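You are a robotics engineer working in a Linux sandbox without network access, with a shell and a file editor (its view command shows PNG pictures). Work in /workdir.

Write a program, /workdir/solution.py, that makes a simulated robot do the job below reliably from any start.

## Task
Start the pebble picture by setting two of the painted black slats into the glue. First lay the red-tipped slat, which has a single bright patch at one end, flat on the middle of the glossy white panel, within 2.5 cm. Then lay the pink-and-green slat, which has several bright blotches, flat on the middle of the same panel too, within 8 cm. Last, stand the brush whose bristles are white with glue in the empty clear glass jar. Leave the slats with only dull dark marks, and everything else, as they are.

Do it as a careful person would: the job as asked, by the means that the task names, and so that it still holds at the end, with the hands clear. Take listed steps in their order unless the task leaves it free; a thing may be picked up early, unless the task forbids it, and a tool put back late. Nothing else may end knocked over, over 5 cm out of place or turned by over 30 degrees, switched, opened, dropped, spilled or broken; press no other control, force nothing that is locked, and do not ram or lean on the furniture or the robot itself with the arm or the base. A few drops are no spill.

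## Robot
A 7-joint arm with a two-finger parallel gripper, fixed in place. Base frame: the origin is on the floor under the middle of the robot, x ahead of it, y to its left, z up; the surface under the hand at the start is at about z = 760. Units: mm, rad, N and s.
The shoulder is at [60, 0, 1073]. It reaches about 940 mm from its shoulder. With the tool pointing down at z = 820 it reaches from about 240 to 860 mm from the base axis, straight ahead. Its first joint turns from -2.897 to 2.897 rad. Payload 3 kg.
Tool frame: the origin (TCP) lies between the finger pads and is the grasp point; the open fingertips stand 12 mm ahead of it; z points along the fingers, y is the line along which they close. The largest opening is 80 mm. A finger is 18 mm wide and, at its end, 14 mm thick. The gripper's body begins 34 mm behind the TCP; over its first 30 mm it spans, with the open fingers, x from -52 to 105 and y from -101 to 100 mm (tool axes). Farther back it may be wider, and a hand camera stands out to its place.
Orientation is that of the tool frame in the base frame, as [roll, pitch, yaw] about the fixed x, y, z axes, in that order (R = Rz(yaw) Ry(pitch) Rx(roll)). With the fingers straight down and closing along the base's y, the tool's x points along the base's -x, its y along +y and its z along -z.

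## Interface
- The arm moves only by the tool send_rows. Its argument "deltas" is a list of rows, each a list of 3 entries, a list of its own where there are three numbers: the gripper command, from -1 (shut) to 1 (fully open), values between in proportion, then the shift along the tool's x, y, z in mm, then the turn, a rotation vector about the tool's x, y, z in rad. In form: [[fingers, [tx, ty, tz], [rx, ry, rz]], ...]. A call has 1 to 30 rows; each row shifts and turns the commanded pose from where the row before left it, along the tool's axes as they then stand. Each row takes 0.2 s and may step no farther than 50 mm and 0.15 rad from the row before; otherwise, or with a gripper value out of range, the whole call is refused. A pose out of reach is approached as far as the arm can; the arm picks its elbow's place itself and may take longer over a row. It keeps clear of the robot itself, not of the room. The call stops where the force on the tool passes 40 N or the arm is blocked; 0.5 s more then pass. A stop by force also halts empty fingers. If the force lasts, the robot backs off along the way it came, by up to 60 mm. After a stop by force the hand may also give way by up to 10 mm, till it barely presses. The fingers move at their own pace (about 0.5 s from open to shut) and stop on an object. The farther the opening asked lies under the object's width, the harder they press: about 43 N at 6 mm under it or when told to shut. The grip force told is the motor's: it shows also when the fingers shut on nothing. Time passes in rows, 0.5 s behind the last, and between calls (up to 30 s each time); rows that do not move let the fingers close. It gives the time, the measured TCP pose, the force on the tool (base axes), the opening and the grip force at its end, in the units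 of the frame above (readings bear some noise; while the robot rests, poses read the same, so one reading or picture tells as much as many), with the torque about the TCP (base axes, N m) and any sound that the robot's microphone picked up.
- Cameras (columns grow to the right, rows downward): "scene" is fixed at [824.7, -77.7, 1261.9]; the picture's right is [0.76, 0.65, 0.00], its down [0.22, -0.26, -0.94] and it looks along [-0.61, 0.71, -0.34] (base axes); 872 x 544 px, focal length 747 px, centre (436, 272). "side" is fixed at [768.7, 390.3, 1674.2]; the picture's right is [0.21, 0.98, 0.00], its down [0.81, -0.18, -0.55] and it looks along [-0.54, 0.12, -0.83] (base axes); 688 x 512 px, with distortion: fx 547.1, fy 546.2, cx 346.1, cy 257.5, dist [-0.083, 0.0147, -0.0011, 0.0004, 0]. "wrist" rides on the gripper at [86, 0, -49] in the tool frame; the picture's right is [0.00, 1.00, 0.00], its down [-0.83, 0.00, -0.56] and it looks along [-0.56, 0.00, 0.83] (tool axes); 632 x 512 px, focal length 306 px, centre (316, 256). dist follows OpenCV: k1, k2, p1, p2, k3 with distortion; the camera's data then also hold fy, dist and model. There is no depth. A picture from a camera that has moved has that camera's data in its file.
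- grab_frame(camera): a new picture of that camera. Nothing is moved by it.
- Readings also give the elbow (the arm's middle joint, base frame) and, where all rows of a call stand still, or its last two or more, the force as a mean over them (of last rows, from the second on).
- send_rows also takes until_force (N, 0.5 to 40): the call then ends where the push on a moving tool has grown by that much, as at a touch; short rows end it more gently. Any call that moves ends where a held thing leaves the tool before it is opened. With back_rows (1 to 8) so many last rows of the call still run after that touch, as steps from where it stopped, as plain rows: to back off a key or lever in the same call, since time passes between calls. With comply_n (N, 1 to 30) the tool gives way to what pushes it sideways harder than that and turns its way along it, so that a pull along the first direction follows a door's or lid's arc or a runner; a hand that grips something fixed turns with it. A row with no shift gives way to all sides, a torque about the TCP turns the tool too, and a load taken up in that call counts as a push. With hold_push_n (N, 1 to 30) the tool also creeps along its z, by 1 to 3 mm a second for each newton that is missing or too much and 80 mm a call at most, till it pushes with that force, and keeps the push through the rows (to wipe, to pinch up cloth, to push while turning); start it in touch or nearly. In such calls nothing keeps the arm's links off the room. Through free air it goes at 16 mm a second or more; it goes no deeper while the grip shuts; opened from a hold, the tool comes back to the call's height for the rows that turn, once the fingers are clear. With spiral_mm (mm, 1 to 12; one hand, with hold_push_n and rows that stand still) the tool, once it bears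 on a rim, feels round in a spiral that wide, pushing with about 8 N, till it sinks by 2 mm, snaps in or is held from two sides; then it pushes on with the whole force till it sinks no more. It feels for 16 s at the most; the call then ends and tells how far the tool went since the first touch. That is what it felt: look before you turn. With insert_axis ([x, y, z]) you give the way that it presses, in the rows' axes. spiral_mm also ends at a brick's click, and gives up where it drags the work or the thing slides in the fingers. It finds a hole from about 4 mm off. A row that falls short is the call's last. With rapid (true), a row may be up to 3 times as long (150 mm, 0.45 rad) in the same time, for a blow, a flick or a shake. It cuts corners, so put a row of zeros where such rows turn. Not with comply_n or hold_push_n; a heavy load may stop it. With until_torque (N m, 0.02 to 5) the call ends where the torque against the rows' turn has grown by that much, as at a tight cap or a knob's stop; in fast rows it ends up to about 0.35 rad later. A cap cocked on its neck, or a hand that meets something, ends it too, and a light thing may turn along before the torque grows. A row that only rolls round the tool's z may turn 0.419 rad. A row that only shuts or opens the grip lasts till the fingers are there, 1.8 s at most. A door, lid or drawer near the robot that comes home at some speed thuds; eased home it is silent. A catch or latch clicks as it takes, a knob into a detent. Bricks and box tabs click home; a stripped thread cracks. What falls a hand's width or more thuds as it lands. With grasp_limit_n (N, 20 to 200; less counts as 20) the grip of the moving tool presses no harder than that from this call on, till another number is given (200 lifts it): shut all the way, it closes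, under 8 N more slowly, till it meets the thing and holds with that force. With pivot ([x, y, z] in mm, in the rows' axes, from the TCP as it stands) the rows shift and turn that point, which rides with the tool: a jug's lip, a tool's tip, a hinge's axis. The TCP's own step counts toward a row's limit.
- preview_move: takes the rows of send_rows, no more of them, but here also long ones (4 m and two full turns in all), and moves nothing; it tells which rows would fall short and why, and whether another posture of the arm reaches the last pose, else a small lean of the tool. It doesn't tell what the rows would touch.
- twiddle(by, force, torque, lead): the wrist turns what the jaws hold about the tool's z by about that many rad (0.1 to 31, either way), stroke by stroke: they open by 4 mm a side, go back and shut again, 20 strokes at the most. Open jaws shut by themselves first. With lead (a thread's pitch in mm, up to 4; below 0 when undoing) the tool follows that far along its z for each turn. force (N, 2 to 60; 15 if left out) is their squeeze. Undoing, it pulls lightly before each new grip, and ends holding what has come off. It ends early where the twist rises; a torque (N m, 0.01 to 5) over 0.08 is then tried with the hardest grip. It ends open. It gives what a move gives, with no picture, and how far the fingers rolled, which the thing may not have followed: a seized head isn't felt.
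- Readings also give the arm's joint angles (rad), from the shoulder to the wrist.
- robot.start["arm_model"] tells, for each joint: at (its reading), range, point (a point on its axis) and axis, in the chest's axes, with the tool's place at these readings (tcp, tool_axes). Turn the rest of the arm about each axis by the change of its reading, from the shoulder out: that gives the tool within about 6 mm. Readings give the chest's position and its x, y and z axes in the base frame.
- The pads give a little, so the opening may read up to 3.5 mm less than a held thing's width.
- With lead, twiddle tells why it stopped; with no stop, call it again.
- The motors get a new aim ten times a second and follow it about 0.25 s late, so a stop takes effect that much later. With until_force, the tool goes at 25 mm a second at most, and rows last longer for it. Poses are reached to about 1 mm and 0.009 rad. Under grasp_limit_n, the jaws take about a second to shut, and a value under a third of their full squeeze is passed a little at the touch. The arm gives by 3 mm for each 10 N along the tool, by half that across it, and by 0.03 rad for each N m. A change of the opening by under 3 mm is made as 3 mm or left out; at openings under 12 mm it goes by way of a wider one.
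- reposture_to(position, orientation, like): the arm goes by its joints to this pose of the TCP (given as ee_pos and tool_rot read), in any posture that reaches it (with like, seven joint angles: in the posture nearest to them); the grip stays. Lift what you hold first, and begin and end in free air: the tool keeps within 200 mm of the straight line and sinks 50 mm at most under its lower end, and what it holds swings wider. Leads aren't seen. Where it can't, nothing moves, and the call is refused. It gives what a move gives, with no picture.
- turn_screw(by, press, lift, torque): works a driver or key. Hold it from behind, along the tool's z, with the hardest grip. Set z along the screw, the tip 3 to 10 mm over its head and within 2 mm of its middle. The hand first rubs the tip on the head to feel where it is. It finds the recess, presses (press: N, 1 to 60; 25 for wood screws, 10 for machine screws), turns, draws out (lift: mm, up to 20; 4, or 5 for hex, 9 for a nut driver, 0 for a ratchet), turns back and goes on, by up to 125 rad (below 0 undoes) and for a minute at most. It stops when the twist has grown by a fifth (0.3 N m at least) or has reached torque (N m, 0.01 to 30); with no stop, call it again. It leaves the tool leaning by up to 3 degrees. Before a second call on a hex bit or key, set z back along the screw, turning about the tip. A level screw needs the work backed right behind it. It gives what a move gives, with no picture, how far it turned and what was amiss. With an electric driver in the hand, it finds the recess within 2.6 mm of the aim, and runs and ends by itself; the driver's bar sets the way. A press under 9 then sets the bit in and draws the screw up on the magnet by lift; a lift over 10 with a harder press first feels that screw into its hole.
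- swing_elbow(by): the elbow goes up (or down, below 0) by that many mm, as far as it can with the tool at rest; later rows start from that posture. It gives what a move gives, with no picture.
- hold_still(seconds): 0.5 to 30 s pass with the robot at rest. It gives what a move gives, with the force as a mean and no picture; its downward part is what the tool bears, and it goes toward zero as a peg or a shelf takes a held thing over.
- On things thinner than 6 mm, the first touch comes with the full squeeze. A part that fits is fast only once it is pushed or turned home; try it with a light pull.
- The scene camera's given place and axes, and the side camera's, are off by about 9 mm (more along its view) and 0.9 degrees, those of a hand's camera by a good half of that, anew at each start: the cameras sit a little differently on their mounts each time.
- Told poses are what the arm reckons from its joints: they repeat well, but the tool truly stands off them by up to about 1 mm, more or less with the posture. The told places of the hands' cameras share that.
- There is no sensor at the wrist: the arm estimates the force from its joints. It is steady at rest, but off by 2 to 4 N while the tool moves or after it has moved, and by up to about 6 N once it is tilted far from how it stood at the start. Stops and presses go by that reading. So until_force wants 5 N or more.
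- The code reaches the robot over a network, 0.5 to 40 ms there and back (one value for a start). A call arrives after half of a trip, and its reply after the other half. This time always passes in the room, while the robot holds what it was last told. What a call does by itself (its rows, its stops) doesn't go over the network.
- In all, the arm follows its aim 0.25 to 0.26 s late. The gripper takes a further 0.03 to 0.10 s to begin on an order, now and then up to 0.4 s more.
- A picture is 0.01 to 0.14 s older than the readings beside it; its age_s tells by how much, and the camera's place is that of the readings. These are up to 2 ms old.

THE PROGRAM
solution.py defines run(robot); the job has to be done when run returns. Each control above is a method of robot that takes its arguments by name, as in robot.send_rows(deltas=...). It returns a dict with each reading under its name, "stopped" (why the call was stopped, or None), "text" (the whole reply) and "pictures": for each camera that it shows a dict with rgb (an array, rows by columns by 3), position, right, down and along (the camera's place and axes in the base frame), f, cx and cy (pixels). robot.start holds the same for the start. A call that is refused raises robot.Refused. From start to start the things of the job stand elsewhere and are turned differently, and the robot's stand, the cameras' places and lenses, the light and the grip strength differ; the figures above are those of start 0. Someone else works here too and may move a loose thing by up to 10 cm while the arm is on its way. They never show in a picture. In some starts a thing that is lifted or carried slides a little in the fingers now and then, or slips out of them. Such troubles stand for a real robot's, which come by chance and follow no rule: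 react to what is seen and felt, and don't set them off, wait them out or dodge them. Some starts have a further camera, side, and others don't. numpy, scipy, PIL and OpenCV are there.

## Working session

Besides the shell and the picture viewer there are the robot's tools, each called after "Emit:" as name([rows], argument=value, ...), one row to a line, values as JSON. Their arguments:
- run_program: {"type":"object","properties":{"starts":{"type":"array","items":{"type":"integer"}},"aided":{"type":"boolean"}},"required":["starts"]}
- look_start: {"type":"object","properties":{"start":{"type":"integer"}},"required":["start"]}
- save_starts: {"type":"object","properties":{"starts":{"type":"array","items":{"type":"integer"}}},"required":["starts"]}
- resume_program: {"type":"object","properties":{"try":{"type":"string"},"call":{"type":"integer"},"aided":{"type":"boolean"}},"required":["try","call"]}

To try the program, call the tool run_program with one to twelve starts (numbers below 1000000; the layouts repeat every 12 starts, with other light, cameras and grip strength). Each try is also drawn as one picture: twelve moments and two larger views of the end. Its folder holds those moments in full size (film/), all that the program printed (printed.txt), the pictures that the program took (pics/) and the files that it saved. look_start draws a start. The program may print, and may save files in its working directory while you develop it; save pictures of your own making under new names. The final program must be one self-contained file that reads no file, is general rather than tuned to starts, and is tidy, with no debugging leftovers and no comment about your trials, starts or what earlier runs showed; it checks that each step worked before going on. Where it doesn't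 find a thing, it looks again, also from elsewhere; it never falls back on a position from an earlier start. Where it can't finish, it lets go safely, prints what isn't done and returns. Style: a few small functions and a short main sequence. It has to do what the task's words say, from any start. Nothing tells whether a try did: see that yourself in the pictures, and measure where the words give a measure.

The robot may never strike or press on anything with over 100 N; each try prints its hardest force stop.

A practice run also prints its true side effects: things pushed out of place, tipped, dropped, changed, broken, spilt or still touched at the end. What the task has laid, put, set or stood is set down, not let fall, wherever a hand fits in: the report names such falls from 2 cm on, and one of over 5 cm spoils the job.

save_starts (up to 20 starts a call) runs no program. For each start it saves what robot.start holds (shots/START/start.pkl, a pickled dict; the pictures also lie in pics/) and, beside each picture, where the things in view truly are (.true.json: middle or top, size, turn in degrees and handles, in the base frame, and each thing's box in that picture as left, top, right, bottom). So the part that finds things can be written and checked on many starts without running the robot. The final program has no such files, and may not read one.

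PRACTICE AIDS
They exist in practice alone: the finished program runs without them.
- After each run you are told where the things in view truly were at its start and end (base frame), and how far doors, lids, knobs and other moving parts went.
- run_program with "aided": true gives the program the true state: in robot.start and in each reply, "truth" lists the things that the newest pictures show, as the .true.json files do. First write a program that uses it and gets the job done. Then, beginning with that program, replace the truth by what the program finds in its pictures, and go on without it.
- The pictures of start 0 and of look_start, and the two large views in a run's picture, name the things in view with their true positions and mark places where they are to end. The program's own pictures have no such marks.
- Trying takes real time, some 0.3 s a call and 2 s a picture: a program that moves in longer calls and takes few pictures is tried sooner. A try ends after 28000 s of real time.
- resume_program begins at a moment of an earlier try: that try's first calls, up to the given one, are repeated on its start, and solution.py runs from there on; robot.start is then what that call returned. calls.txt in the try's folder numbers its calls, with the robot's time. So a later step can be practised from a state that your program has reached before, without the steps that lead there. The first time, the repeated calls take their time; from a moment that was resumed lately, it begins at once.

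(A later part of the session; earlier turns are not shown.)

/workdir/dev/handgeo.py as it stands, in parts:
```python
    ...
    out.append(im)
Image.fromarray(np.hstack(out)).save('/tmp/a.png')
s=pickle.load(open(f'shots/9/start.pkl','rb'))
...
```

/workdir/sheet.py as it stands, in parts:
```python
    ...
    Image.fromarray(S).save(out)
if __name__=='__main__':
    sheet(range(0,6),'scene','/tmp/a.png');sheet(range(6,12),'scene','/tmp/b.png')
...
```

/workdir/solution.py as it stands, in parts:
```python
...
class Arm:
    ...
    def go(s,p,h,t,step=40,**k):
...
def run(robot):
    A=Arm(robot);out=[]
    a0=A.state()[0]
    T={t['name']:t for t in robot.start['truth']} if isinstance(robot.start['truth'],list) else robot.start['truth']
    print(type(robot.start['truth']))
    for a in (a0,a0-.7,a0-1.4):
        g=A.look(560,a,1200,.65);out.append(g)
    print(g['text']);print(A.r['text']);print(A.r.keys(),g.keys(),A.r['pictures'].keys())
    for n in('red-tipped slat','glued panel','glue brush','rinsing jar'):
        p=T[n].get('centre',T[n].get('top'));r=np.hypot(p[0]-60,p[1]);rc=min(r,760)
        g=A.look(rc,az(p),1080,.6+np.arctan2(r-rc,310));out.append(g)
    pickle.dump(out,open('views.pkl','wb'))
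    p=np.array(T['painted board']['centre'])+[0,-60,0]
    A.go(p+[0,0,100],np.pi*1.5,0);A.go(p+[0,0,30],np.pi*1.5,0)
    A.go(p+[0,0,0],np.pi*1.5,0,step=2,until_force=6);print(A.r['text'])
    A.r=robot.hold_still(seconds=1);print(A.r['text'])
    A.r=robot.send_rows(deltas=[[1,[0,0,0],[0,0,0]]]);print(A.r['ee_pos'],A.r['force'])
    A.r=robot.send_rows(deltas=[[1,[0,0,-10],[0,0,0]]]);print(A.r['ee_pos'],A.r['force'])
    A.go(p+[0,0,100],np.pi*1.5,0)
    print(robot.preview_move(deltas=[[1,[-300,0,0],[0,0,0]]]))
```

View /workdir/runs/002_start0/film.png

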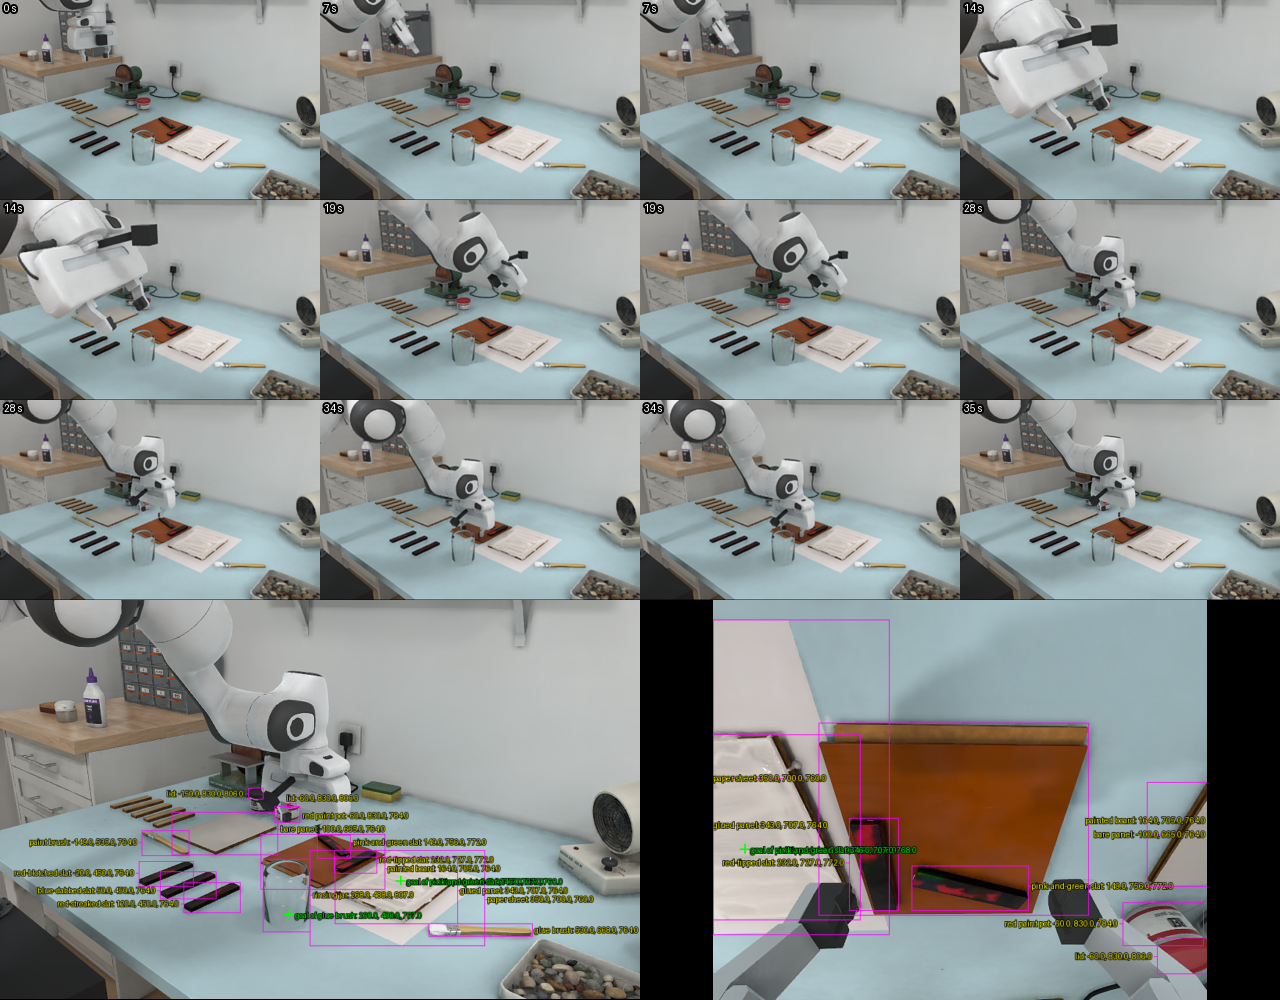

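```bash
cd /workdir; cat > dev/tile.py <<'E'
import numpy as np,cv2,sys
from PIL import Image
def tile(ims,out,cols=3,scale=1,labels=None):
    ims=[np.ascontiguousarray(np.dstack([i]*3) if i.ndim==2 else i) for i in ims]
    ims=[cv2.resize(np.clip(i,0,255).astype(np.uint8),None,fx=scale,fy=scale,interpolation=cv2.INTER_AREA if scale<1 else cv2.INTER_CUBIC) for i in ims]
    H=max(i.shape[0] for i in ims);W=max(i.shape[1] for i in ims)
    rows=(len(ims)+cols-1)//cols
    S=np.zeros((H*rows,W*cols,3),np.uint8)
    for k,im in enumerate(ims):
        if labels: cv2.putText(im,str(labels[k]),(3,14),0,.5,(255,0,255),1)
        S[k//cols*H:k//cols*H+im.shape[0],k%cols*W:k%cols*W+im.shape[1]]=im
    Image.fromarray(S).save(out)
if __name__=='__main__':
    tile([np.array(Image.open(f).convert('RGB')) for f in sys.argv[3:]],'/tmp/a.png',int(sys.argv[1]),float(sys.argv[2]),[f[-22:] for f in sys.argv[3:]])
E
python3 dev/tile.py 3 0.85 runs/002_start0/pics/0{04,06,11,14,16,18}_wrist.png
```

```text
(no output)
```

View /tmp/a.png

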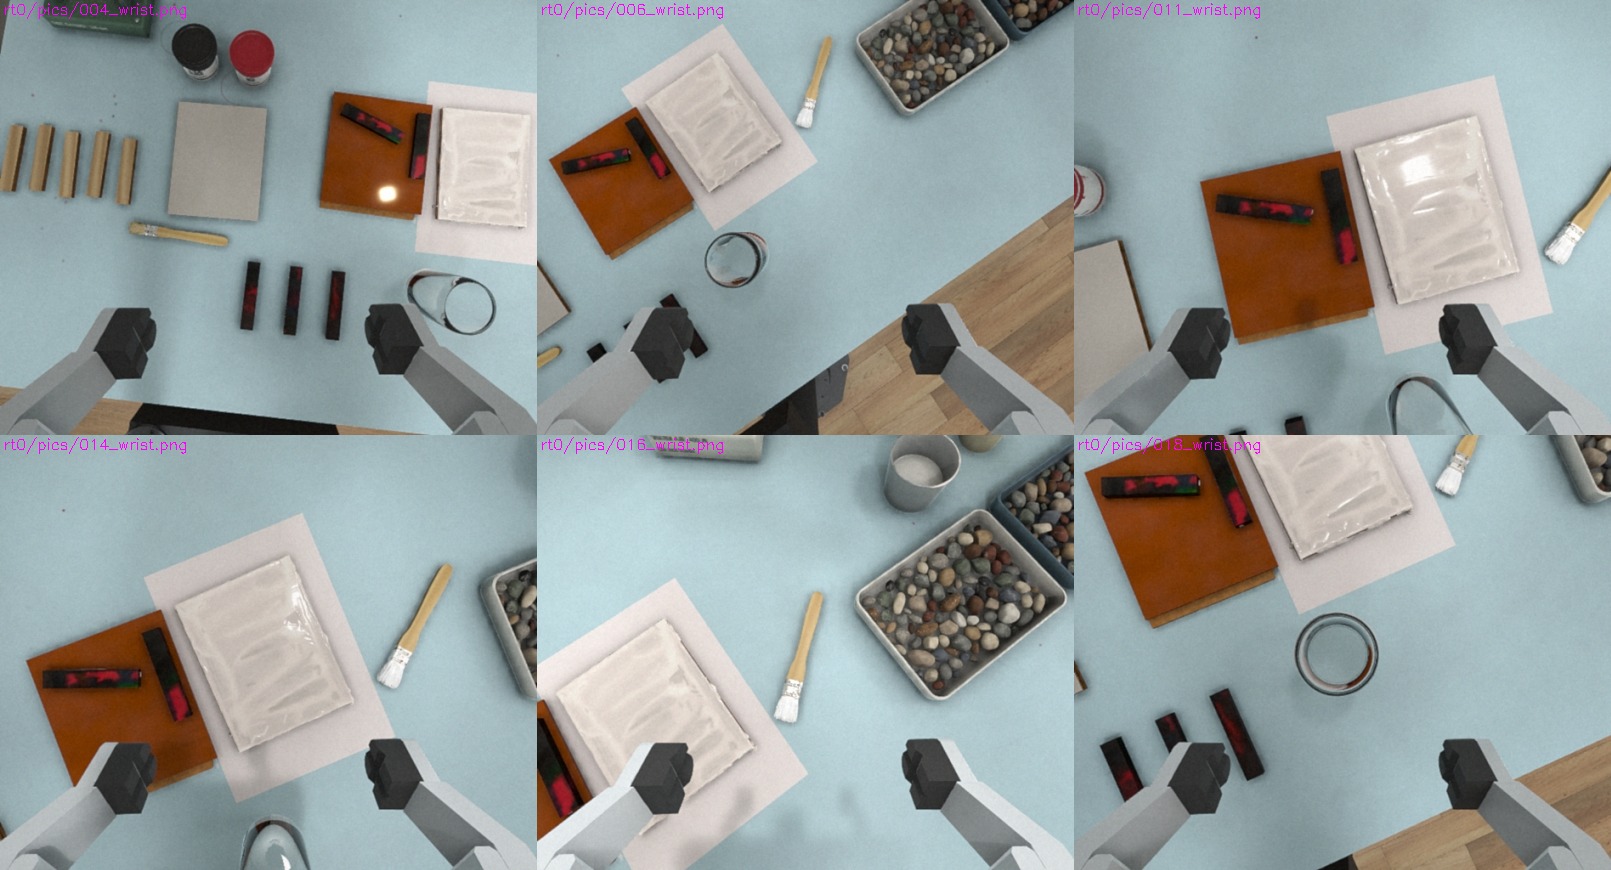

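```bash
cd /workdir; cat > dev/p_geom.py <<'E'
"""Lay two painted slats in the glue, then stand the glue brush in the jar.

Frames are 4x4 matrices in the base frame. A thing's frame lies on its support, with x along
its length. The hand's frame lies at the TCP, with x to the camera side and z to the wrist.
"""
import itertools

import cv2
import numpy as np
from scipy import ndimage, optimize
from scipy.spatial.transform import Rotation

RED, PINK, PANEL, BRUSH, JAR = "red-tipped slat", "pink-and-green slat", "panel", "brush", "jar"
SIZE = {RED: (110, 22), PINK: (110, 22), PANEL: (190, 148), BRUSH: (165, 17), JAR: (76, 76)}
TABLE, BOARD, JAR_FLOOR, JAR_RIM = 760.0, 768.0, 767.0, 855.0
HOVER = 890.0
SHOULDER = np.array([60.0, 0.0, 1073.0])
MAX_STRETCH = 714.0
TOOL_AXES = np.diag([1.0, -1.0, -1.0])
LENS = np.array([86.0, 0.0, 49.0])
LENS_TILT = np.radians(34.2)
HAND_BALLS = np.array(
    [(0, y, z, r) for y in range(-84, 85, 28) for z, r in ((52, 19), (85, 27))]
    + [(-40, y, z, 15) for y in (-12, 12) for z in (65, 85)]
    + [(94, 0, 75, 24), (55, 0, 95, 12), (0, 0, 145, 52), (0, 0, 210, 55)], float)


class Setback(Exception):
    """A step did not work and has to be begun again."""


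# ---------------------------------------------------------------- geometry

def frame(x, y, z, heading=0.0, pitch=0.0):
    """Frames whose x axis points along the heading, raised by the pitch."""
    x, y, z, heading, pitch = np.broadcast_arrays(x, y, z, heading, pitch)
    ch, sh, cp, sp, o = np.cos(heading), np.sin(heading), np.cos(pitch), np.sin(pitch), 0.0 * x
    rows = [[ch * cp, -sh, -ch * sp, x], [sh * cp, ch, -sh * sp, y], [sp, o, cp, z], [o, o, o, o + 1]]
    return np.moveaxis(np.array(rows, float), (0, 1), (-2, -1))


def at_height(pose, z):
    pose = pose.copy()
    pose[..., 2, 3] = z
    return pose


def heading_of(pose):
    return np.arctan2(-pose[..., 0, 1], pose[..., 1, 1])


def apart(a, b):
    return np.linalg.norm(a[..., :2, 3] - b[..., :2, 3], axis=-1)


def carried(pose, points):
    """Points given in the pose's frame, in the base frame."""
    return np.asarray(points) @ np.swapaxes(pose[..., :3, :3], -1, -2) + pose[..., None, :3, 3]


def outside(points, pose, size):
    """Signed distance, seen from above, of points from a rectangle."""
    over = np.abs((points[..., :2] - pose[:2, 3]) @ pose[:2, :2]) - np.array(size) / 2
    return np.linalg.norm(np.maximum(over, 0), axis=-1) + np.minimum(over.max(-1), 0)


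def to_polar(pose):
    """Bearing, radius, height, wrist turn (unwrapped over the last joint's range) and pitch."""
    x, y, z = np.moveaxis(pose[..., :3, 3] - SHOULDER * [1, 1, 0], -1, 0)
    bearing = np.arctan2(y, x)
    turn = (heading_of(pose) - bearing - np.pi / 4) % (2 * np.pi) + np.pi / 4
    return np.stack([bearing, np.hypot(x, y), z, turn, np.arcsin(pose[..., 2, 0])], -1)


def from_polar(polar):
    bearing, radius, z, turn, pitch = np.moveaxis(np.asarray(polar, float), -1, 0)
    x, y = SHOULDER[0] + radius * np.cos(bearing), SHOULDER[1] + radius * np.sin(bearing)
    return frame(x, y, z, bearing + turn, pitch)


def wrist_of(hand):
    """Where the wrist joint stands when the arm reaches for the hand's pose."""
    axis = hand[..., :3, 2]
    back = hand[..., :3, 3] + 207 * axis
    inward = SHOULDER - back
    inward = inward - axis * np.sum(inward * axis, -1, keepdims=True)
    return back + 88 * inward / np.linalg.norm(inward, axis=-1, keepdims=True)


def stretch(hand):
    return np.linalg.norm(wrist_of(hand) - SHOULDER, axis=-1)


def route(start, end, step=35.0):
    """Poses from start to end round the shoulder, drawn in where they would be out of reach."""
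    a, b = to_polar(start), to_polar(end)
    d = b - a
    length = np.linalg.norm([d[0] * max(a[1], b[1]), d[1], d[2]])
    count = int(max(length / step, np.hypot(d[0] + d[3], d[4]) / 0.11)) + 1
    polar = np.linspace(a, b, count + 1)[1:]
    limit = max(MAX_STRETCH - 15, stretch(start), stretch(end)) + 1
    for _ in range(5):
        polar[:, 1] -= np.maximum(stretch(from_polar(polar)) - limit, 0)
    return from_polar(polar)


# ---------------------------------------------------------------- the arm

class Arm:
    def __init__(self, robot):
        self.robot, self.reading = robot, robot.start
        self.opening, self.holding = 80.0, False

    @property
    def pose(self):
        pose = np.eye(4)
        pose[:3, :3] = Rotation.from_euler("xyz", self.reading["tool_rot"]).as_matrix() @ TOOL_AXES
        pose[:3, 3] = self.reading["ee_pos"]
        return pose

    def follow(self, poses, **options):
        """Send the hand through the poses; tell whether it was stopped on the way."""
        rows, last = [], self.pose
        for pose in poses:
            step = np.linalg.inv(last) @ pose
            shift, turn = TOOL_AXES @ step[:3, 3], TOOL_AXES @ Rotation.from_matrix(step[:3, :3]).as_rotvec()
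            parts = int(max(np.linalg.norm(shift) / 49, np.linalg.norm(turn) / 0.145)) + 1
            rows += [[self.opening / 40 - 1, list(shift / parts), list(turn / parts)]] * parts
            last = pose
        for first in range(0, len(rows), 30):
            self.reading = self.robot.send_rows(deltas=rows[first:first + 30], **options)
            if self.holding and self.reading["gripper_width"] < 6:
                self.holding = False
                raise Setback("it slipped out of the fingers")
            if self.reading["stopped"]:
                return True
        return False

    def move(self, goal, step=35.0, within=5.0):
        """Move through free air and end within so many mm of the goal."""
        for _ in range(3):
            if self.follow(route(self.pose, goal, step), **({} if step > 20 else {"until_force": 10})):
                raise Setback("the hand was stopped: " + self.reading["stopped"])
            error = np.linalg.inv(self.pose) @ goal
            miss = np.linalg.norm(error[:3, 3]) + 60 * Rotation.from_matrix(error[:3, :3]).magnitude()
            if miss < within:
                return
        if miss > within + 6:
            raise Setback("a pose was out of reach")

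    def rise(self, z=HOVER):
        if self.pose[2, 3] < z - 4:
            self.move(at_height(self.pose, z))

    def travel(self, goal, z=HOVER):
        """Go up, across at a height of z or more, and down to the goal."""
        self.rise(z)
        if goal[2, 3] < z:
            self.move(at_height(goal, z))
        self.move(goal)

    def touch(self, goal, beyond):
        """Feel slowly down to the goal or a little beyond; tell how far above it the touch came."""
        deep = at_height(goal, goal[2, 3] - beyond)
        if not self.follow(route(self.pose, deep, 2.5), until_force=6):
            return None
        return self.pose[2, 3] - goal[2, 3]

    def fingers(self, opening):
        self.opening, self.holding = opening, False
        self.reading = self.robot.send_rows(deltas=[[opening / 40 - 1, [0, 0, 0], [0, 0, 0]]] * 3)
        return self.reading["gripper_width"]
E
cat > dev/p_plan.py <<'E'


# ---------------------------------------------------------------- planning

def jar_gap(hands, jar):
    """Least distance of the hand and the forearm from the jar."""
    wrist = wrist_of(hands)[..., None, :]
    forearm = wrist + (SHOULDER + [0, 0, 150] - wrist) * [[0], [0.1], [0.2], [0.3]]
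    balls = np.concatenate([carried(hands, HAND_BALLS[:, :3]), forearm], -2)
    beside = np.linalg.norm(balls[..., :2] - jar[:2, 3], axis=-1) - SIZE[JAR][0] / 2
    gap = np.hypot(np.maximum(beside, 0), np.maximum(balls[..., 2] - JAR_RIM, 0))
    return (gap - np.r_[HAND_BALLS[:, 3], [65] * 4]).min(-1)


def pose_cost(hands, eye):
    """How awkward poses of the hand are; infinite when out of reach or in a collision."""
    reach = np.maximum(stretch(hands), stretch(at_height(hands, np.maximum(hands[..., 2, 3], HOVER))))
    turn = np.degrees(to_polar(hands)[..., 3])
    gap = jar_gap(hands, eye.things[JAR])
    cost = (np.maximum(reach - 680, 0) ** 2 / 250 + np.maximum(420 - reach, 0) / 30
            + np.maximum(np.abs(turn - 225) - 135, 0) / 8 + np.maximum(35 - gap, 0) / 4
            + 40 * eye.clutter(carried(hands, HAND_BALLS[:, :3] - HAND_BALLS[:, 3:] * [0, 0, 1])).mean(-1))
    fine = (reach < MAX_STRETCH) & (reach > 330) & (np.abs(turn - 225) < 158) & (gap > 10)
    return np.where(fine, cost, np.inf)


def finger_room(hands, opening, obstacles):
    """Least distance of the opened fingertips from flat things beside them."""
    room = np.full(len(hands), 50.0)
    corners = np.array([(x, side * y, -8) for x in (-10, 0, 10) for y in (0, 14) for side in (-1, 1)], float)
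    sides = np.tile([(0, -0.5, 0), (0, 0.5, 0)], (6, 1))
    tips = carried(hands, corners + opening[:, None, None] * sides)
    for pose, size in obstacles:
        room = np.minimum(room, outside(tips, pose, size).min(-1))
    return room


def grasps(eye, name, offsets, pitches, skews):
    """Ways to take a flat thing: the hand's pose in the thing's frame and in the base frame,
    the opening and a cost. In a skew grasp the closing jaws turn the thing into line."""
    thing, width = eye.things[name], SIZE[name][1]
    offset, side, pitch, skew = np.array(list(itertools.product(offsets, (0, 180), pitches, skews)), float).T
    side, pitch, skew = np.radians([side, pitch, skew])
    height = 12 * np.cos(pitch) + 9 * np.abs(np.sin(pitch)) + TIP_GAP
    holds, hands = frame(offset, 0, height, side, pitch), thing @ frame(offset, 0, height, side + skew, pitch)
    snug = width / np.cos(skew) + 18 * np.abs(np.tan(skew))
    others = [(pose, SIZE[other]) for other, pose in eye.things.items() if other != name
              and outside(thing[:3, 3], pose, SIZE[other]) > 0]
    room = finger_room(hands, snug, others)
    cost = (pose_cost(hands, eye) + np.maximum(14 - room, 0) ** 2 / 12 + 12 * np.abs(skew)
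            + 4 * np.maximum(-pitch, 0) + 3 * np.maximum(np.abs(pitch) - 0.53, 0) * 3)
    for failed in eye.failed_grasps:
        cost += 10 * (apart(hands, failed) < 12)
    return holds, hands, np.minimum(snug + np.clip(room, 3, 16), 80), cost


def best_transfer(eye, holds, hands, openings, costs, goals, goal_costs):
    """The cheapest pair of a grasp and a goal, as a dict, or None."""
    usable = np.argsort(costs)[:np.isfinite(costs).sum()]
    best = None
    for i in usable:
        if best and costs[i] + goal_costs.min() > best["cost"]:
            break
        ends = goals @ holds[i]
        turning = np.abs(to_polar(ends)[:, 3] - to_polar(hands[i])[3])
        total = costs[i] + goal_costs + pose_cost(ends, eye) + 0.4 * turning
        j = np.argmin(total)
        if total[j] < (best["cost"] if best else np.inf):
            best = dict(cost=total[j], hold=holds[i], hand=hands[i], opening=openings[i], goal=goals[j])
    return best


def slat_goals(eye, name):
    """Places for a slat on the panel, with costs: its middle, or beside the slat that is there."""
    panel = eye.things[PANEL]
    if name == RED:
        inward = to_polar(panel)[0] + np.pi
        back, turn = np.array(list(itertools.product((0, 6, 12), np.radians(np.arange(0, 360, 10))))).T
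        goals = frame(panel[0, 3] + back * np.cos(inward), panel[1, 3] + back * np.sin(inward), BOARD,
                      heading_of(panel) + turn)
        return goals, back / 2 + np.abs(np.sin(2 * turn)) + 0.3 * np.abs(np.cos(turn))
    along, across, turn = np.array(list(itertools.product(range(-30, 31, 10), (-46, 46), (0, np.pi)))).T
    goals = at_height(eye.things[RED], BOARD) @ frame(along, across, 0, turn)
    corners = carried(goals, [(x, y, 0) for x in (-55, 55) for y in (-11, 11)])
    overhang = np.maximum(outside(corners, panel, SIZE[PANEL]).max(-1) + 5, 0)
    return goals, np.where(apart(goals, panel) < 72, apart(goals, panel) / 10 + overhang / 2, np.inf)


def slat_plan(eye, name):
    holds, hands, openings, costs = grasps(eye, name, range(-40, 41, 10), (-15, 0, 10, 20, 30, 36), (0, -20, 20, -40, 40))
    costs += (holds[:, 0, 3] / 30) ** 2 + 3 * np.abs(holds[:, 2, 0])
    return best_transfer(eye, holds, hands, openings, costs, *slat_goals(eye, name))


def jar_goals(eye):
    """Poses of the brush leaning in the jar, bristles on its floor, with costs."""
    heading = np.radians(np.arange(0, 360, 10))
    tip = frame(*eye.things[JAR][:2, 3], JAR_FLOOR, heading) @ frame(TIP_OFFSET, 0, 0, 0, LEAN - np.pi / 2)
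    return tip @ frame(-SIZE[BRUSH][0] / 2, 0, -4.5), np.zeros(len(heading))


def brush_plan(eye):
    """Take the brush by the end of its handle, the fingers leaning to the bristles, for the jar."""
    holds, hands, openings, costs = grasps(eye, BRUSH, (-62, -54, -46), (15, 22, 30), (0,))
    costs += np.where(holds[:, 0, 0] > 0, np.abs(holds[:, 0, 3] + 58) / 8 + 6 * (0.5 - holds[:, 2, 0]), np.inf)
    return best_transfer(eye, holds, hands, openings, costs, *jar_goals(eye))


def parking_plan(eye):
    """Take the brush any way that works and lay it on a free spot, its handle to the robot."""
    brush = eye.things[BRUSH]
    bearing, radius, turn = np.array(list(itertools.product(
        to_polar(brush)[0] + np.arange(-0.6, 0.61, 0.06), range(520, 761, 30), (-0.9, -0.6, -0.3, 0)))).T
    goals = from_polar(np.stack([bearing, radius, TABLE + 0 * turn, turn, 0 * turn], -1))
    ground = carried(goals, [(x, y, 0) for x in range(-100, 101, 20) for y in (-30, 0, 30)])
    taken = eye.clutter(ground).any(-1)
    for name in (PANEL, JAR, RED, PINK):
        taken |= outside(ground, eye.things[name], SIZE[name]).min(-1) < 10
    goal_costs = apart(goals, brush) / 60 + pose_cost(goals @ frame(-54, 0, 16, 0, 0.5), eye)
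    free = ~taken & np.isfinite(goal_costs)
    if not free.any():
        return None
    holds, hands, openings, costs = grasps(eye, BRUSH, range(-45, 31, 15), (-15, 0, 15, 30, 36), (0, -20, 20, -40, 40, -55, 55))
    costs += (holds[:, 0, 3] / 30) ** 2 + 3 * np.abs(holds[:, 2, 0])
    return best_transfer(eye, holds, hands, openings, costs, goals[free], goal_costs[free])
E
cat > dev/p_job.py <<'E'


# ---------------------------------------------------------------- the job

TIP_GAP, TIP_OFFSET, LEAN = 1.5, 16.0, np.radians(22)


def pick(arm, eye, name, make_plan):
    """Hover over the thing, look again, feel down to its support and grip it. Returns the plan."""
    plan = make_plan()
    for _ in range(4):
        if plan is None:
            raise Setback("no way to reach it")
        before = eye.things[name]
        arm.travel(at_height(plan["hand"], HOVER))
        if name not in eye.look():
            raise Setback("it is no longer where it was")
        if apart(before, eye.things[name]) < 8 and abs(np.sin(heading_of(before) - heading_of(eye.things[name]))) < 0.1:
            break
        plan = make_plan()
    else:
        raise Setback("it does not lie still")
    now = eye.things[name]
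    if now[:2, 0] @ before[:2, 0] < 0:
        now = now @ frame(0, 0, 0, np.pi)
    hand = now @ np.linalg.inv(before) @ plan["hand"]
    arm.opening = plan["opening"]
    arm.move(at_height(hand, hand[2, 3] + 20), within=1.5)
    early = arm.touch(hand, 12)
    print('touch', early, arm.reading['ee_pos'], np.round(hand[:3, 3], 1))
    if early is None or early > 5:
        eye.failed_grasps.append(hand)
        raise Setback("the fingers did not come down beside it")
    arm.follow([at_height(arm.pose, arm.pose[2, 3] + 0.7)])
    width = arm.fingers(0)
    print('width', width, arm.reading['ee_pos'], arm.reading['force'])
    if not SIZE[name][1] - 8 < width < SIZE[name][1] + 8:
        eye.failed_grasps.append(hand)
        raise Setback("the fingers missed it")
    arm.holding = True
    return plan


def carry_low(arm, eye, end):
    """Carry a flat thing to just over its place, as low as the jar allows."""
    for z in np.linspace(end[2, 3] + 28, HOVER + 10, 4):
        way = route(at_height(arm.pose, z), at_height(end, z))
        if jar_gap(way, eye.things[JAR]).min() > 25 and apart(way, eye.things[JAR]).min() > 150:
            break
    arm.travel(at_height(end, end[2, 3] + 28), z)


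def set_down(arm, end, width):
    """Lower the held thing until it bears on its support, and let go."""
    arm.move(at_height(end, end[2, 3] + 12), within=2.5)
    early = arm.touch(end, 12)
    print('set', early, arm.reading['ee_pos'], np.round(end[:3, 3], 1))
    if early is None:
        raise Setback("nothing was felt under it")
    arm.fingers(width + 8)
    arm.move(at_height(arm.pose, arm.pose[2, 3] + 30))
    arm.opening = 80.0


def slat_is_laid(eye, name):
    return apart(eye.things[name], eye.things[PANEL]) < (21 if name == RED else 75)


def lay_slat(arm, eye, name):
    eye.find(PANEL)
    eye.find(name)
    if slat_is_laid(eye, name):
        return True
    plan = pick(arm, eye, name, lambda: slat_plan(eye, name))
    print({k: (np.round(to_polar(v), 2) if k in ('hand', 'goal') else np.round(v[[0, 0, 2], [3, 0, 0]], 2) if k == 'hold' else round(v, 1)) for k, v in plan.items()})
    end = plan["goal"] @ plan["hold"]
    carry_low(arm, eye, end)
    eye.look()
    set_down(arm, end, SIZE[name][1])
    return False


def stand_brush(arm, eye):
    eye.find(JAR)
    if eye.brush_in_jar():
        return True
    eye.find(BRUSH)
    direct = brush_plan(eye)
    if direct is None or direct["cost"] > 12:
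        plan = pick(arm, eye, BRUSH, lambda: parking_plan(eye))
        print('park', {k: (np.round(to_polar(v), 2) if k in ('hand', 'goal') else np.round(v[[0, 0, 2], [3, 0, 0]], 2) if k == 'hold' else round(v, 1)) for k, v in plan.items()})
        end = plan["goal"] @ plan["hold"]
        carry_low(arm, eye, end)
        set_down(arm, end, SIZE[BRUSH][1])
        return False
    plan = pick(arm, eye, BRUSH, lambda: brush_plan(eye))
    print({k: (np.round(to_polar(v), 2) if k in ('hand', 'goal') else np.round(v[[0, 0, 2], [3, 0, 0]], 2) if k == 'hold' else round(v, 1)) for k, v in plan.items()})
    hold, goal = plan["hold"], plan["goal"]
    arm.rise()
    eye.look()
    level = frame(*eye.things[JAR][:2, 3], JAR_RIM + 55, heading_of(goal)) @ frame(30, 0, 0)
    arm.travel(level @ hold)
    eye.look()
    end = goal @ hold
    over = frame(*eye.things[JAR][:2, 3], JAR_RIM + 20, heading_of(goal), LEAN - np.pi / 2) @ frame(-82.5, 0, -4.5) @ hold
    arm.rise(over[2, 3] - 40)
    arm.move(over, within=2.5)
    eye.look()
    arm.move(at_height(end, end[2, 3] + 15), step=10)
    early = arm.touch(end, 12)
    print('jar', early, arm.reading['ee_pos'], np.round(end[:3, 3], 1), arm.reading['joint angles'])
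    eye.look()
    arm.fingers(45)
    arm.move(arm.pose @ frame(0, 0, 60))
    arm.opening = 80.0
    arm.rise(1000)
    return False


def attempt(arm, step):
    """Repeat a step until it finds its work done."""
    for _ in range(6):
        try:
            if step():
                return True
        except Setback as setback:
            print("Trying again:", setback)
            if arm.pose[2, 3] < 800 and arm.opening < 10:
                arm.fingers(30)
            arm.rise()
            arm.fingers(80)
    return False


def run(robot):
    arm = Arm(robot)
    eye = Eye(arm)
    eye.survey()
    for name, step in ((RED, lambda: lay_slat(arm, eye, RED)), (PINK, lambda: lay_slat(arm, eye, PINK)),
                       (BRUSH, lambda: stand_brush(arm, eye))):
        print(name, attempt(arm, step))
E
cat > dev/h_aided.py <<'E'


import pickle
NAMES={'red-tipped slat':RED,'pink-and-green slat':PINK,'glued panel':PANEL,'glue brush':BRUSH,'rinsing jar':JAR}
class Eye:
    def __init__(s,arm):
        s.arm=arm;s.things={};s.failed_grasps=[];s.log=[];s.raw={};s.take(arm.robot.start)
    def take(s,r):
        seen=set()
        for t in r['truth']:
            n=NAMES.get(t['name'])
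            if n is None or (n==PANEL and 'top' not in t): continue
            c=t.get('centre',t.get('top'));y=np.radians(t['yaw'])+(0 if n==BRUSH else np.pi/2)
            z=BOARD if n==PANEL else TABLE if n in(BRUSH,JAR) else t['foot_top_z'][0]
            if n in s.raw and np.abs(np.subtract(s.raw[n].get('centre',s.raw[n].get('top')),c)).max()>1.5:
                rel=np.linalg.inv(s.arm.pose)@np.r_[c,1]
                print('   TRUTH',r['clock'],n,c,t['yaw'],t.get('tilt'),t.get('foot_top_z'),'in hand' if s.arm.holding else '',np.round(rel[:3],1))
            s.raw[n]=t;s.things[n]=frame(c[0],c[1],z,y);seen.add(n)
        return seen
    def look(s):
        g=s.arm.robot.grab_frame(camera='wrist');g['holding']=s.arm.holding
        seen=s.take(g);g['known']=dict(s.raw);s.log.append(g);pickle.dump(s.log,open('views.pkl','wb'))
        return seen
    def view(s,b,r,z):
        rc=min(r,700);c=from_polar([b,rc,z,0,LENS_TILT+0.8*np.arctan2(r-rc,z-TABLE)])
        s.arm.travel(c@frame(*-LENS));return s.look()
    def survey(s):
        b=to_polar(s.arm.pose)[0];m=to_polar(s.things[PANEL])[0]
        for a in sorted([m-.6,m,m+.6],key=lambda a:a*np.sign(m-b)): s.view(min(a,1.9),600,1200)
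    def find(s,n):
        p=to_polar(s.things[n]);s.view(p[0],p[1],1100)
    def clutter(s,P): return np.zeros(P.shape[:-1],bool)
    def brush_in_jar(s): return apart(s.things[BRUSH],s.things[JAR])<45
E
cat dev/p_geom.py dev/p_plan.py dev/p_job.py dev/h_aided.py > solution.py
cat > dev/plantest.py <<'E'
import sys,json,glob,time;sys.path.insert(0,'.')
from solution import *
class R: pass
for i in range(12):
    r=R();r.start=pickle.load(open(f'shots/{i}/start.pkl','rb'));r.start['truth']=sum([json.load(open(f))['things'] for f in glob.glob(f'shots/{i}/pics/*.true.json')],[])
    e=Eye(Arm(r));t=time.time()
    def show(n,p):
        if p is None: print(i,n,None);return
        h=p['hold'];end=p['goal']@h
        print(i,n,'cost %.1f s %.0f pitch %.0f open %.0f skew %.0f stretch %.0f %.0f turn %.0f %.0f off %.0f'%(p['cost'],h[0,3],np.degrees(np.arcsin(h[2,0])),p['opening'],np.degrees(np.arcsin(np.sin(heading_of(p['hand'])-heading_of(e.things[n if n in e.things else BRUSH])))),stretch(p['hand']),stretch(end),np.degrees(to_polar(p['hand'])[3]),np.degrees(to_polar(end)[3]),apart(p['goal'],e.things[PANEL])))
    p=slat_plan(e,RED);show(RED,p);e.things[RED]=p['goal'];show(PINK,slat_plan(e,PINK));p=brush_plan(e);show(BRUSH,p)
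    if p is None or p['cost']>12: show('park',parking_plan(e))
print(time.time()-t)
E
python3 dev/plantest.py
```

```text
0 red-tipped slat cost 0.9 s -20 pitch 0 open 35 skew -0 stretch 645 662 turn 192 205 off 0
0 pink-and-green slat cost 5.0 s 0 pitch 0 open 38 skew -0 stretch 679 663 turn 255 201 off 46
0 brush None
0 park cost 4.5 s 0 pitch 15 open 33 skew 0 stretch 691 673 turn 344 180 off 219
1 red-tipped slat cost 0.4 s 0 pitch 0 open 38 skew -0 stretch 677 663 turn 185 200 off 0
1 pink-and-green slat cost 4.7 s 0 pitch 0 open 38 skew -0 stretch 650 648 turn 182 197 off 46
1 brush None
1 park cost 9.4 s 30 pitch 30 open 33 skew 0 stretch 687 684 turn 370 130 off 186
2 red-tipped slat cost 4.4 s 0 pitch 0 open 29 skew -0 stretch 678 645 turn 186 206 off 0
2 pink-and-green slat cost 4.7 s 0 pitch 0 open 38 skew 0 stretch 648 627 turn 182 202 off 46
2 brush cost 1.3 s -54 pitch 22 open 33 skew 0 stretch 568 557 turn 360 355 off 260
3 red-tipped slat cost 2.5 s -20 pitch 20 open 38 skew 0 stretch 604 682 turn 364 360 off 0
3 pink-and-green slat cost 7.4 s -10 pitch -15 open 38 skew 0 stretch 610 686 turn 217 177 off 50
3 brush cost 0.8 s -54 pitch 30 open 33 skew 0 stretch 601 432 turn 141 96 off 443
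4 red-tipped slat cost 0.4 s 0 pitch 0 open 38 skew -0 stretch 638 649 turn 182 197 off 0
4 pink-and-green slat cost 4.7 s 0 pitch 0 open 38 skew -0 stretch 645 637 turn 182 193 off 46
4 brush None
4 park cost 14.8 s 30 pitch 36 open 33 skew 0 stretch 710 671 turn 307 130 off 423
5 red-tipped slat cost 4.6 s -10 pitch 30 open 38 skew 0 stretch 553 687 turn 371 360 off 0
5 pink-and-green slat cost 8.6 s -10 pitch 30 open 38 skew 0 stretch 604 678 turn 294 357 off 47
5 brush cost 3.6 s -54 pitch 22 open 33 skew 0 stretch 514 616 turn 372 358 off 438
6 red-tipped slat cost 0.5 s 10 pitch 0 open 38 skew -0 stretch 631 658 turn 182 197 off 0
6 pink-and-green slat cost 4.9 s 0 pitch 0 open 38 skew -0 stretch 622 663 turn 237 200 off 46
6 brush cost 0.5 s -54 pitch 30 open 33 skew 0 stretch 545 460 turn 266 267 off 400
7 red-tipped slat cost 0.4 s 0 pitch 0 open 36 skew -0 stretch 660 663 turn 184 200 off 0
7 pink-and-green slat cost 4.7 s 0 pitch 0 open 38 skew -0 stretch 650 648 turn 182 197 off 46
7 brush cost 3.1 s -54 pitch 30 open 33 skew 0 stretch 676 491 turn 93 96 off 350
8 red-tipped slat cost 0.6 s 10 pitch 0 open 35 skew 0 stretch 654 629 turn 147 163 off 0
8 pink-and-green slat cost 5.1 s 10 pitch 0 open 38 skew 0 stretch 688 598 turn 187 166 off 46
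8 brush cost 0.7 s -54 pitch 30 open 33 skew 0 stretch 415 490 turn 343 348 off 407
9 red-tipped slat cost 2.0 s 20 pitch 10 open 38 skew 0 stretch 679 686 turn 190 317 off 0
9 pink-and-green slat cost 5.2 s -10 pitch 0 open 38 skew -0 stretch 574 679 turn 195 140 off 47
9 brush cost 1.7 s -62 pitch 30 open 33 skew 0 stretch 623 424 turn 139 314 off 400
10 red-tipped slat cost 0.3 s 0 pitch 0 open 38 skew 0 stretch 660 625 turn 149 154 off 0
10 pink-and-green slat cost 5.1 s 0 pitch 0 open 38 skew 0 stretch 679 606 turn 228 158 off 46
10 brush cost 0.5 s -54 pitch 30 open 33 skew 0 stretch 517 419 turn 315 313 off 316
11 red-tipped slat cost 7.1 s -40 pitch 30 open 38 skew 0 stretch 615 699 turn 368 362 off 0
11 pink-and-green slat cost 11.3 s -30 pitch 30 open 38 skew 0 stretch 597 692 turn 366 366 off 50
11 brush cost 0.5 s -62 pitch 30 open 33 skew 0 stretch 546 618 turn 311 311 off 385
0.09158635139465332
```

Emit:
run_program(starts=[2,11,1], aided=true)

```text
start 2: the program crashed; ended at 36 s after 20 calls; force stops 0; side effects: slat is still touched; picture: runs/003_start2/film.png
truly, at the start (base frame, mm): red-tipped slat middle [161.0, 754.0, 772.0], turned -2.0 degrees; glued panel top [303.0, 686.0, 768.0], turned -174.0 degrees; pink-and-green slat middle [117.0, 728.0, 772.0], turned 178.0 degrees; glue brush middle [492.0, 630.0, 764.0], turned 56.0 degrees; rinsing jar middle [270.0, 446.0, 807.0], turned 0.0 degrees; red-streaked slat middle [70.0, 450.0, 764.0], turned 0.0 degrees; blue-dabbed slat middle [0.0, 450.0, 764.0], turned 0.0 degrees; red-blotched slat middle [-70.0, 450.0, 764.0], turned 0.0 degrees
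truly, at the end (base frame, mm): red-tipped slat middle [303.0, 687.0, 802.0], turned 6.0 degrees; glued panel top [303.0, 686.0, 768.0], turned -174.0 degrees; pink-and-green slat middle [117.0, 728.0, 772.0], turned 178.0 degrees; glue brush middle [492.0, 630.0, 764.0], turned 56.0 degrees; rinsing jar middle [270.0, 446.0, 807.0], turned 0.0 degrees; glued panel middle [306.0, 686.0, 764.0], turned -174.0 degrees; paper sheet middle [300.0, 700.0, 760.0], its own corners [[195.0, 552.0, 760.0], [405.0, 552.0, 761.0], [405.0, 849.0, 761.0], [195.0, 849.0, 760.0]], 100% lying open; painted board middle [114.0, 705.0, 764.0], turned -1.0 degrees; speckled angular pebble middle [581.0, 656.0, 768.0], turned -20.0 degrees; small round pebble middle [580.0, 639.0, 767.0], turned -47.0 degrees; speckled round pebble middle [588.0, 673.0, 768.0], turned 152.0 degrees; long pebble middle [579.0, 618.0, 766.0], turned -66.0 degrees; long pebble middle [580.0, 602.0, 767.0], turned 104.0 degrees; long pebble middle [588.0, 630.0, 767.0], turned -169.0 degrees; veined angular pebble middle [594.0, 645.0, 768.0], turned -127.0 degrees; speckled chipped pebble middle [593.0, 613.0, 768.0], turned -99.0 degrees
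touch -1.1000000000000227 [161.4, 755.5, 780.4] [161.  754.  781.5]
width 20.5 [161.4, 754.0, 781.2] [-1.9, 2.3, -0.8]
{'cost': np.float64(4.4), 'hold': array([ 0., -1.,  0.]), 'hand': array([  1.44, 760.73, 781.5 ,   3.24,   0.  ]), 'opening': np.float64(29.1), 'goal': array([  1.23, 727.77, 768.  ,   6.73,   0.  ])}
Traceback (most recent call last):
  File "solution.py", line 438, in run
    print(name, attempt(arm, step))
                ~~~~~~~^^^^^^^^^^^
  File "solution.py", line 421, in attempt
    if step():
       ~~~~^^
  File "solution.py", line 436, in <lambda>
    for name, step in ((RED, lambda: lay_slat(arm, eye, RED)), (PINK, lambda: lay_slat(arm, eye, PINK)),
                                     ~~~~~~~~^^^^^^^^^^^^^^^
  File "solution.py", line 375, in lay_slat
    eye.look()
    ~~~~~~~~^^
  File "solution.py", line 460, in look
    seen=s.take(g);g['known']=dict(s.raw);s.log.append(g);pickle.dump(s.log,open('views.pkl','wb'))
  File "solution.py", line 455, in take
    print('   TRUTH',r['clock'],n,c,t['yaw'],t.get('tilt'),t.get('foot_top_z'),'in hand' if s.arm.holding else '',np.round(rel[:3],1))
                     ~^^^^^^^^^
KeyError: 'clock'

start 11: the program crashed; ended at 33 s after 22 calls; force stops 0; side effects: none; picture: runs/003_start11/film.png
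truly, at the start (base frame, mm): red-tipped slat middle [195.0, 803.0, 772.0], turned -2.0 degrees; glued panel top [402.0, 834.0, 768.0], turned 10.0 degrees; pink-and-green slat middle [138.0, 782.0, 772.0], turned 0.0 degrees; glue brush middle [441.0, 609.0, 764.0], turned 13.0 degrees; rinsing jar middle [485.0, 454.0, 807.0], turned -90.0 degrees; red-streaked slat middle [120.0, 500.0, 764.0], turned 0.0 degrees
truly, at the end (base frame, mm): red-tipped slat middle [195.0, 796.0, 772.0], turned -2.0 degrees; glued panel top [402.0, 834.0, 768.0], turned 10.0 degrees; pink-and-green slat middle [139.0, 782.0, 772.0], turned 0.0 degrees; glue brush middle [441.0, 609.0, 764.0], turned 13.0 degrees; rinsing jar middle [485.0, 454.0, 807.0], turned -90.0 degrees; paper sheet middle [350.0, 750.0, 760.0], its own corners [[245.0, 602.0, 760.0], [455.0, 602.0, 761.0], [455.0, 898.0, 760.0], [245.0, 898.0, 760.0]], 100% lying open; painted board middle [164.0, 755.0, 764.0], turned -1.0 degrees; glued panel middle [399.0, 834.0, 764.0], turned 10.0 degrees; red-streaked slat middle [120.0, 500.0, 764.0], turned 0.0 degrees; long pebble middle [630.0, 652.0, 767.0], turned 104.0 degrees; long pebble middle [629.0, 668.0, 766.0], turned -66.0 degrees; small veined angular pebble middle [630.0, 615.0, 767.0], turned 112.0 degrees; small round pebble middle [630.0, 689.0, 767.0], turned -47.0 degrees; speckled angular pebble middle [631.0, 706.0, 768.0], turned -20.0 degrees; blue-dabbed slat middle [50.0, 500.0, 764.0], turned 0.0 degrees; large angular pebble middle [641.0, 629.0, 771.0], turned -46.0 degrees
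touch -1.7923048454132413 [194.2, 763.4, 782.6] [193.6 763.  784.4]
width 20.7 [194.2, 763.4, 782.7] [2.6, 1.9, 0.2]
{'cost': np.float64(7.1), 'hold': array([-40.  ,   0.87,   0.5 ]), 'hand': array([1.4000e+00, 7.7463e+02, 7.8439e+02, 6.4200e+00, 5.2000e-01]), 'opening': np.float64(38.0), 'goal': array([  1.18, 901.4 , 768.  ,   6.32,   0.  ])}
Trying again: it slipped out of the fingers
Traceback (most recent call last):
  File "solution.py", line 438, in run
    print(name, attempt(arm, step))
                ~~~~~~~^^^^^^^^^^^
  File "solution.py", line 421, in attempt
    if step():
       ~~~~^^
  File "solution.py", line 436, in <lambda>
    for name, step in ((RED, lambda: lay_slat(arm, eye, RED)), (PINK, lambda: lay_slat(arm, eye, PINK)),
                                     ~~~~~~~~^^^^^^^^^^^^^^^
  File "solution.py", line 367, in lay_slat
    eye.find(PANEL)
    ~~~~~~~~^^^^^^^
  File "solution.py", line 469, in find
    p=to_polar(s.things[n]);s.view(p[0],p[1],1100)
                            ~~~~~~^^^^^^^^^^^^^^^^
  File "solution.py", line 464, in view
    s.arm.travel(c@frame(*-LENS));return s.look()
                                         ~~~~~~^^
  File "solution.py", line 460, in look
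    seen=s.take(g);g['known']=dict(s.raw);s.log.append(g);pickle.dump(s.log,open('views.pkl','wb'))
  File "solution.py", line 455, in take
    print('   TRUTH',r['clock'],n,c,t['yaw'],t.get('tilt'),t.get('foot_top_z'),'in hand' if s.arm.holding else '',np.round(rel[:3],1))
                     ~^^^^^^^^^
KeyError: 'clock'

start 1: the program crashed; ended at 35 s after 20 calls; force stops 0; side effects: slat is still touched; picture: runs/003_start1/film.png
truly, at the start (base frame, mm): red-tipped slat middle [157.0, 753.0, 772.0], turned -2.0 degrees; glued panel top [296.0, 707.0, 768.0], turned 2.0 degrees; pink-and-green slat middle [88.0, 732.0, 772.0], turned 0.0 degrees; glue brush middle [436.0, 791.0, 764.0], turned -106.0 degrees; rinsing jar middle [628.0, 340.0, 807.0], turned 68.0 degrees; blue-dabbed slat middle [0.0, 450.0, 764.0], turned 0.0 degrees; red-blotched slat middle [-70.0, 450.0, 764.0], turned 0.0 degrees; red-streaked slat middle [70.0, 450.0, 764.0], turned 0.0 degrees
truly, at the end (base frame, mm): red-tipped slat middle [295.0, 708.0, 802.0], turned 2.0 degrees; glued panel top [296.0, 707.0, 768.0], turned 2.0 degrees; pink-and-green slat middle [88.0, 732.0, 772.0], turned 0.0 degrees; glue brush middle [436.0, 791.0, 764.0], turned -106.0 degrees; rinsing jar middle [628.0, 340.0, 807.0], turned 68.0 degrees; glued panel middle [293.0, 707.0, 764.0], turned 2.0 degrees; paper sheet middle [300.0, 700.0, 760.0], its own corners [[195.0, 552.0, 760.0], [405.0, 552.0, 761.0], [405.0, 848.0, 761.0], [195.0, 849.0, 760.0]], 100% lying open; painted board middle [114.0, 705.0, 764.0], turned -1.0 degrees; speckled angular pebble middle [581.0, 656.0, 768.0], turned -20.0 degrees; small round pebble middle [580.0, 639.0,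 767.0], turned -47.0 degrees; speckled round pebble middle [588.0, 673.0, 768.0], turned 152.0 degrees; long pebble middle [588.0, 630.0, 767.0], turned -169.0 degrees; long pebble middle [580.0, 602.0, 767.0], turned 104.0 degrees; veined angular pebble middle [594.0, 645.0, 768.0], turned -127.0 degrees; speckled chipped pebble middle [593.0, 613.0, 768.0], turned -99.0 degrees; veined chipped pebble middle [606.0, 663.0, 768.0], turned -76.0 degrees
touch -1.2000000000000455 [156.9, 752.8, 780.3] [157.  753.  781.5]
width 20.5 [157.0, 753.0, 781.1] [-0.7, 0.8, 0.6]
{'cost': np.float64(0.4), 'hold': array([ 0., -1.,  0.]), 'hand': array([  1.44, 759.22, 781.5 ,   3.23,   0.  ]), 'opening': np.float64(38.0), 'goal': array([  1.25, 745.35, 768.  ,   6.64,   0.  ])}
Traceback (most recent call last):
  File "solution.py", line 438, in run
    print(name, attempt(arm, step))
                ~~~~~~~^^^^^^^^^^^
  File "solution.py", line 421, in attempt
    if step():
       ~~~~^^
  File "solution.py", line 436, in <lambda>
    for name, step in ((RED, lambda: lay_slat(arm, eye, RED)), (PINK, lambda: lay_slat(arm, eye, PINK)),
                                     ~~~~~~~~^^^^^^^^^^^^^^^
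  File "solution.py", line 375, in lay_slat
    eye.look()
    ~~~~~~~~^^
  File "solution.py", line 460, in look
    seen=s.take(g);g['known']=dict(s.raw);s.log.append(g);pickle.dump(s.log,open('views.pkl','wb'))
  File "solution.py", line 455, in take
    print('   TRUTH',r['clock'],n,c,t['yaw'],t.get('tilt'),t.get('foot_top_z'),'in hand' if s.arm.holding else '',np.round(rel[:3],1))
                     ~^^^^^^^^^
KeyError: 'clock'
```

```bash
cd /workdir; sed -i "s/r\['clock'\]/s.arm.reading['clock']/" dev/h_aided.py
cat > dev/h_trace.py <<'E'


_run=run
class _Spy:
    def __init__(s,r): s.r=r;s.start=r.start;s.n=0;s.f=open('trace.txt','w')
    def __getattr__(s,k):
        def call(**a):
            g=getattr(s.r,k)(**a);s.n+=1
            if 'ee_pos' in g: print(s.n,k,len(a.get('deltas',[])),g['clock'],g['ee_pos'],'w',g['gripper_width'],'F',g['force'],'q',np.round(g['joint angles'],2).tolist(),g['stopped'] or '',g.get('sound',''),[l for l in g['text'].split('\n') if 'heard' in l or 'sound' in l or 'short' in l] or '',file=s.f,flush=True)
            else: print(s.n,k,a.get('camera'),file=s.f,flush=True)
            return g
        return call
def run(robot):
    import builtins,time
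    spy=_Spy(robot);real=builtins.print;t=time.process_time()
    def p(*a,**k):
        if 'file' in k: real(*a,**k)
        else: real('##',*a,file=spy.f,flush=True)
    globals()['print']=p
    try: _run(spy)
    except Exception:
        import traceback;real(traceback.format_exc()[-400:]);p(traceback.format_exc())
    p('cpu',round(time.process_time()-t,1))
E
cat dev/p_geom.py dev/p_plan.py dev/p_job.py dev/h_aided.py dev/h_trace.py > solution.py; tail -12 runs/003_start11/calls.txt
```

```text
11 18.6 s grab_frame
12 20.2 s send_rows
13 20.2 s grab_frame
14 21.9 s send_rows
15 24.8 s send_rows
16 25.5 s send_rows
17 26.8 s send_rows
18 27.9 s send_rows
19 29.0 s send_rows
20 30.7 s send_rows
21 32.8 s send_rows
22 32.8 s grab_frame
```

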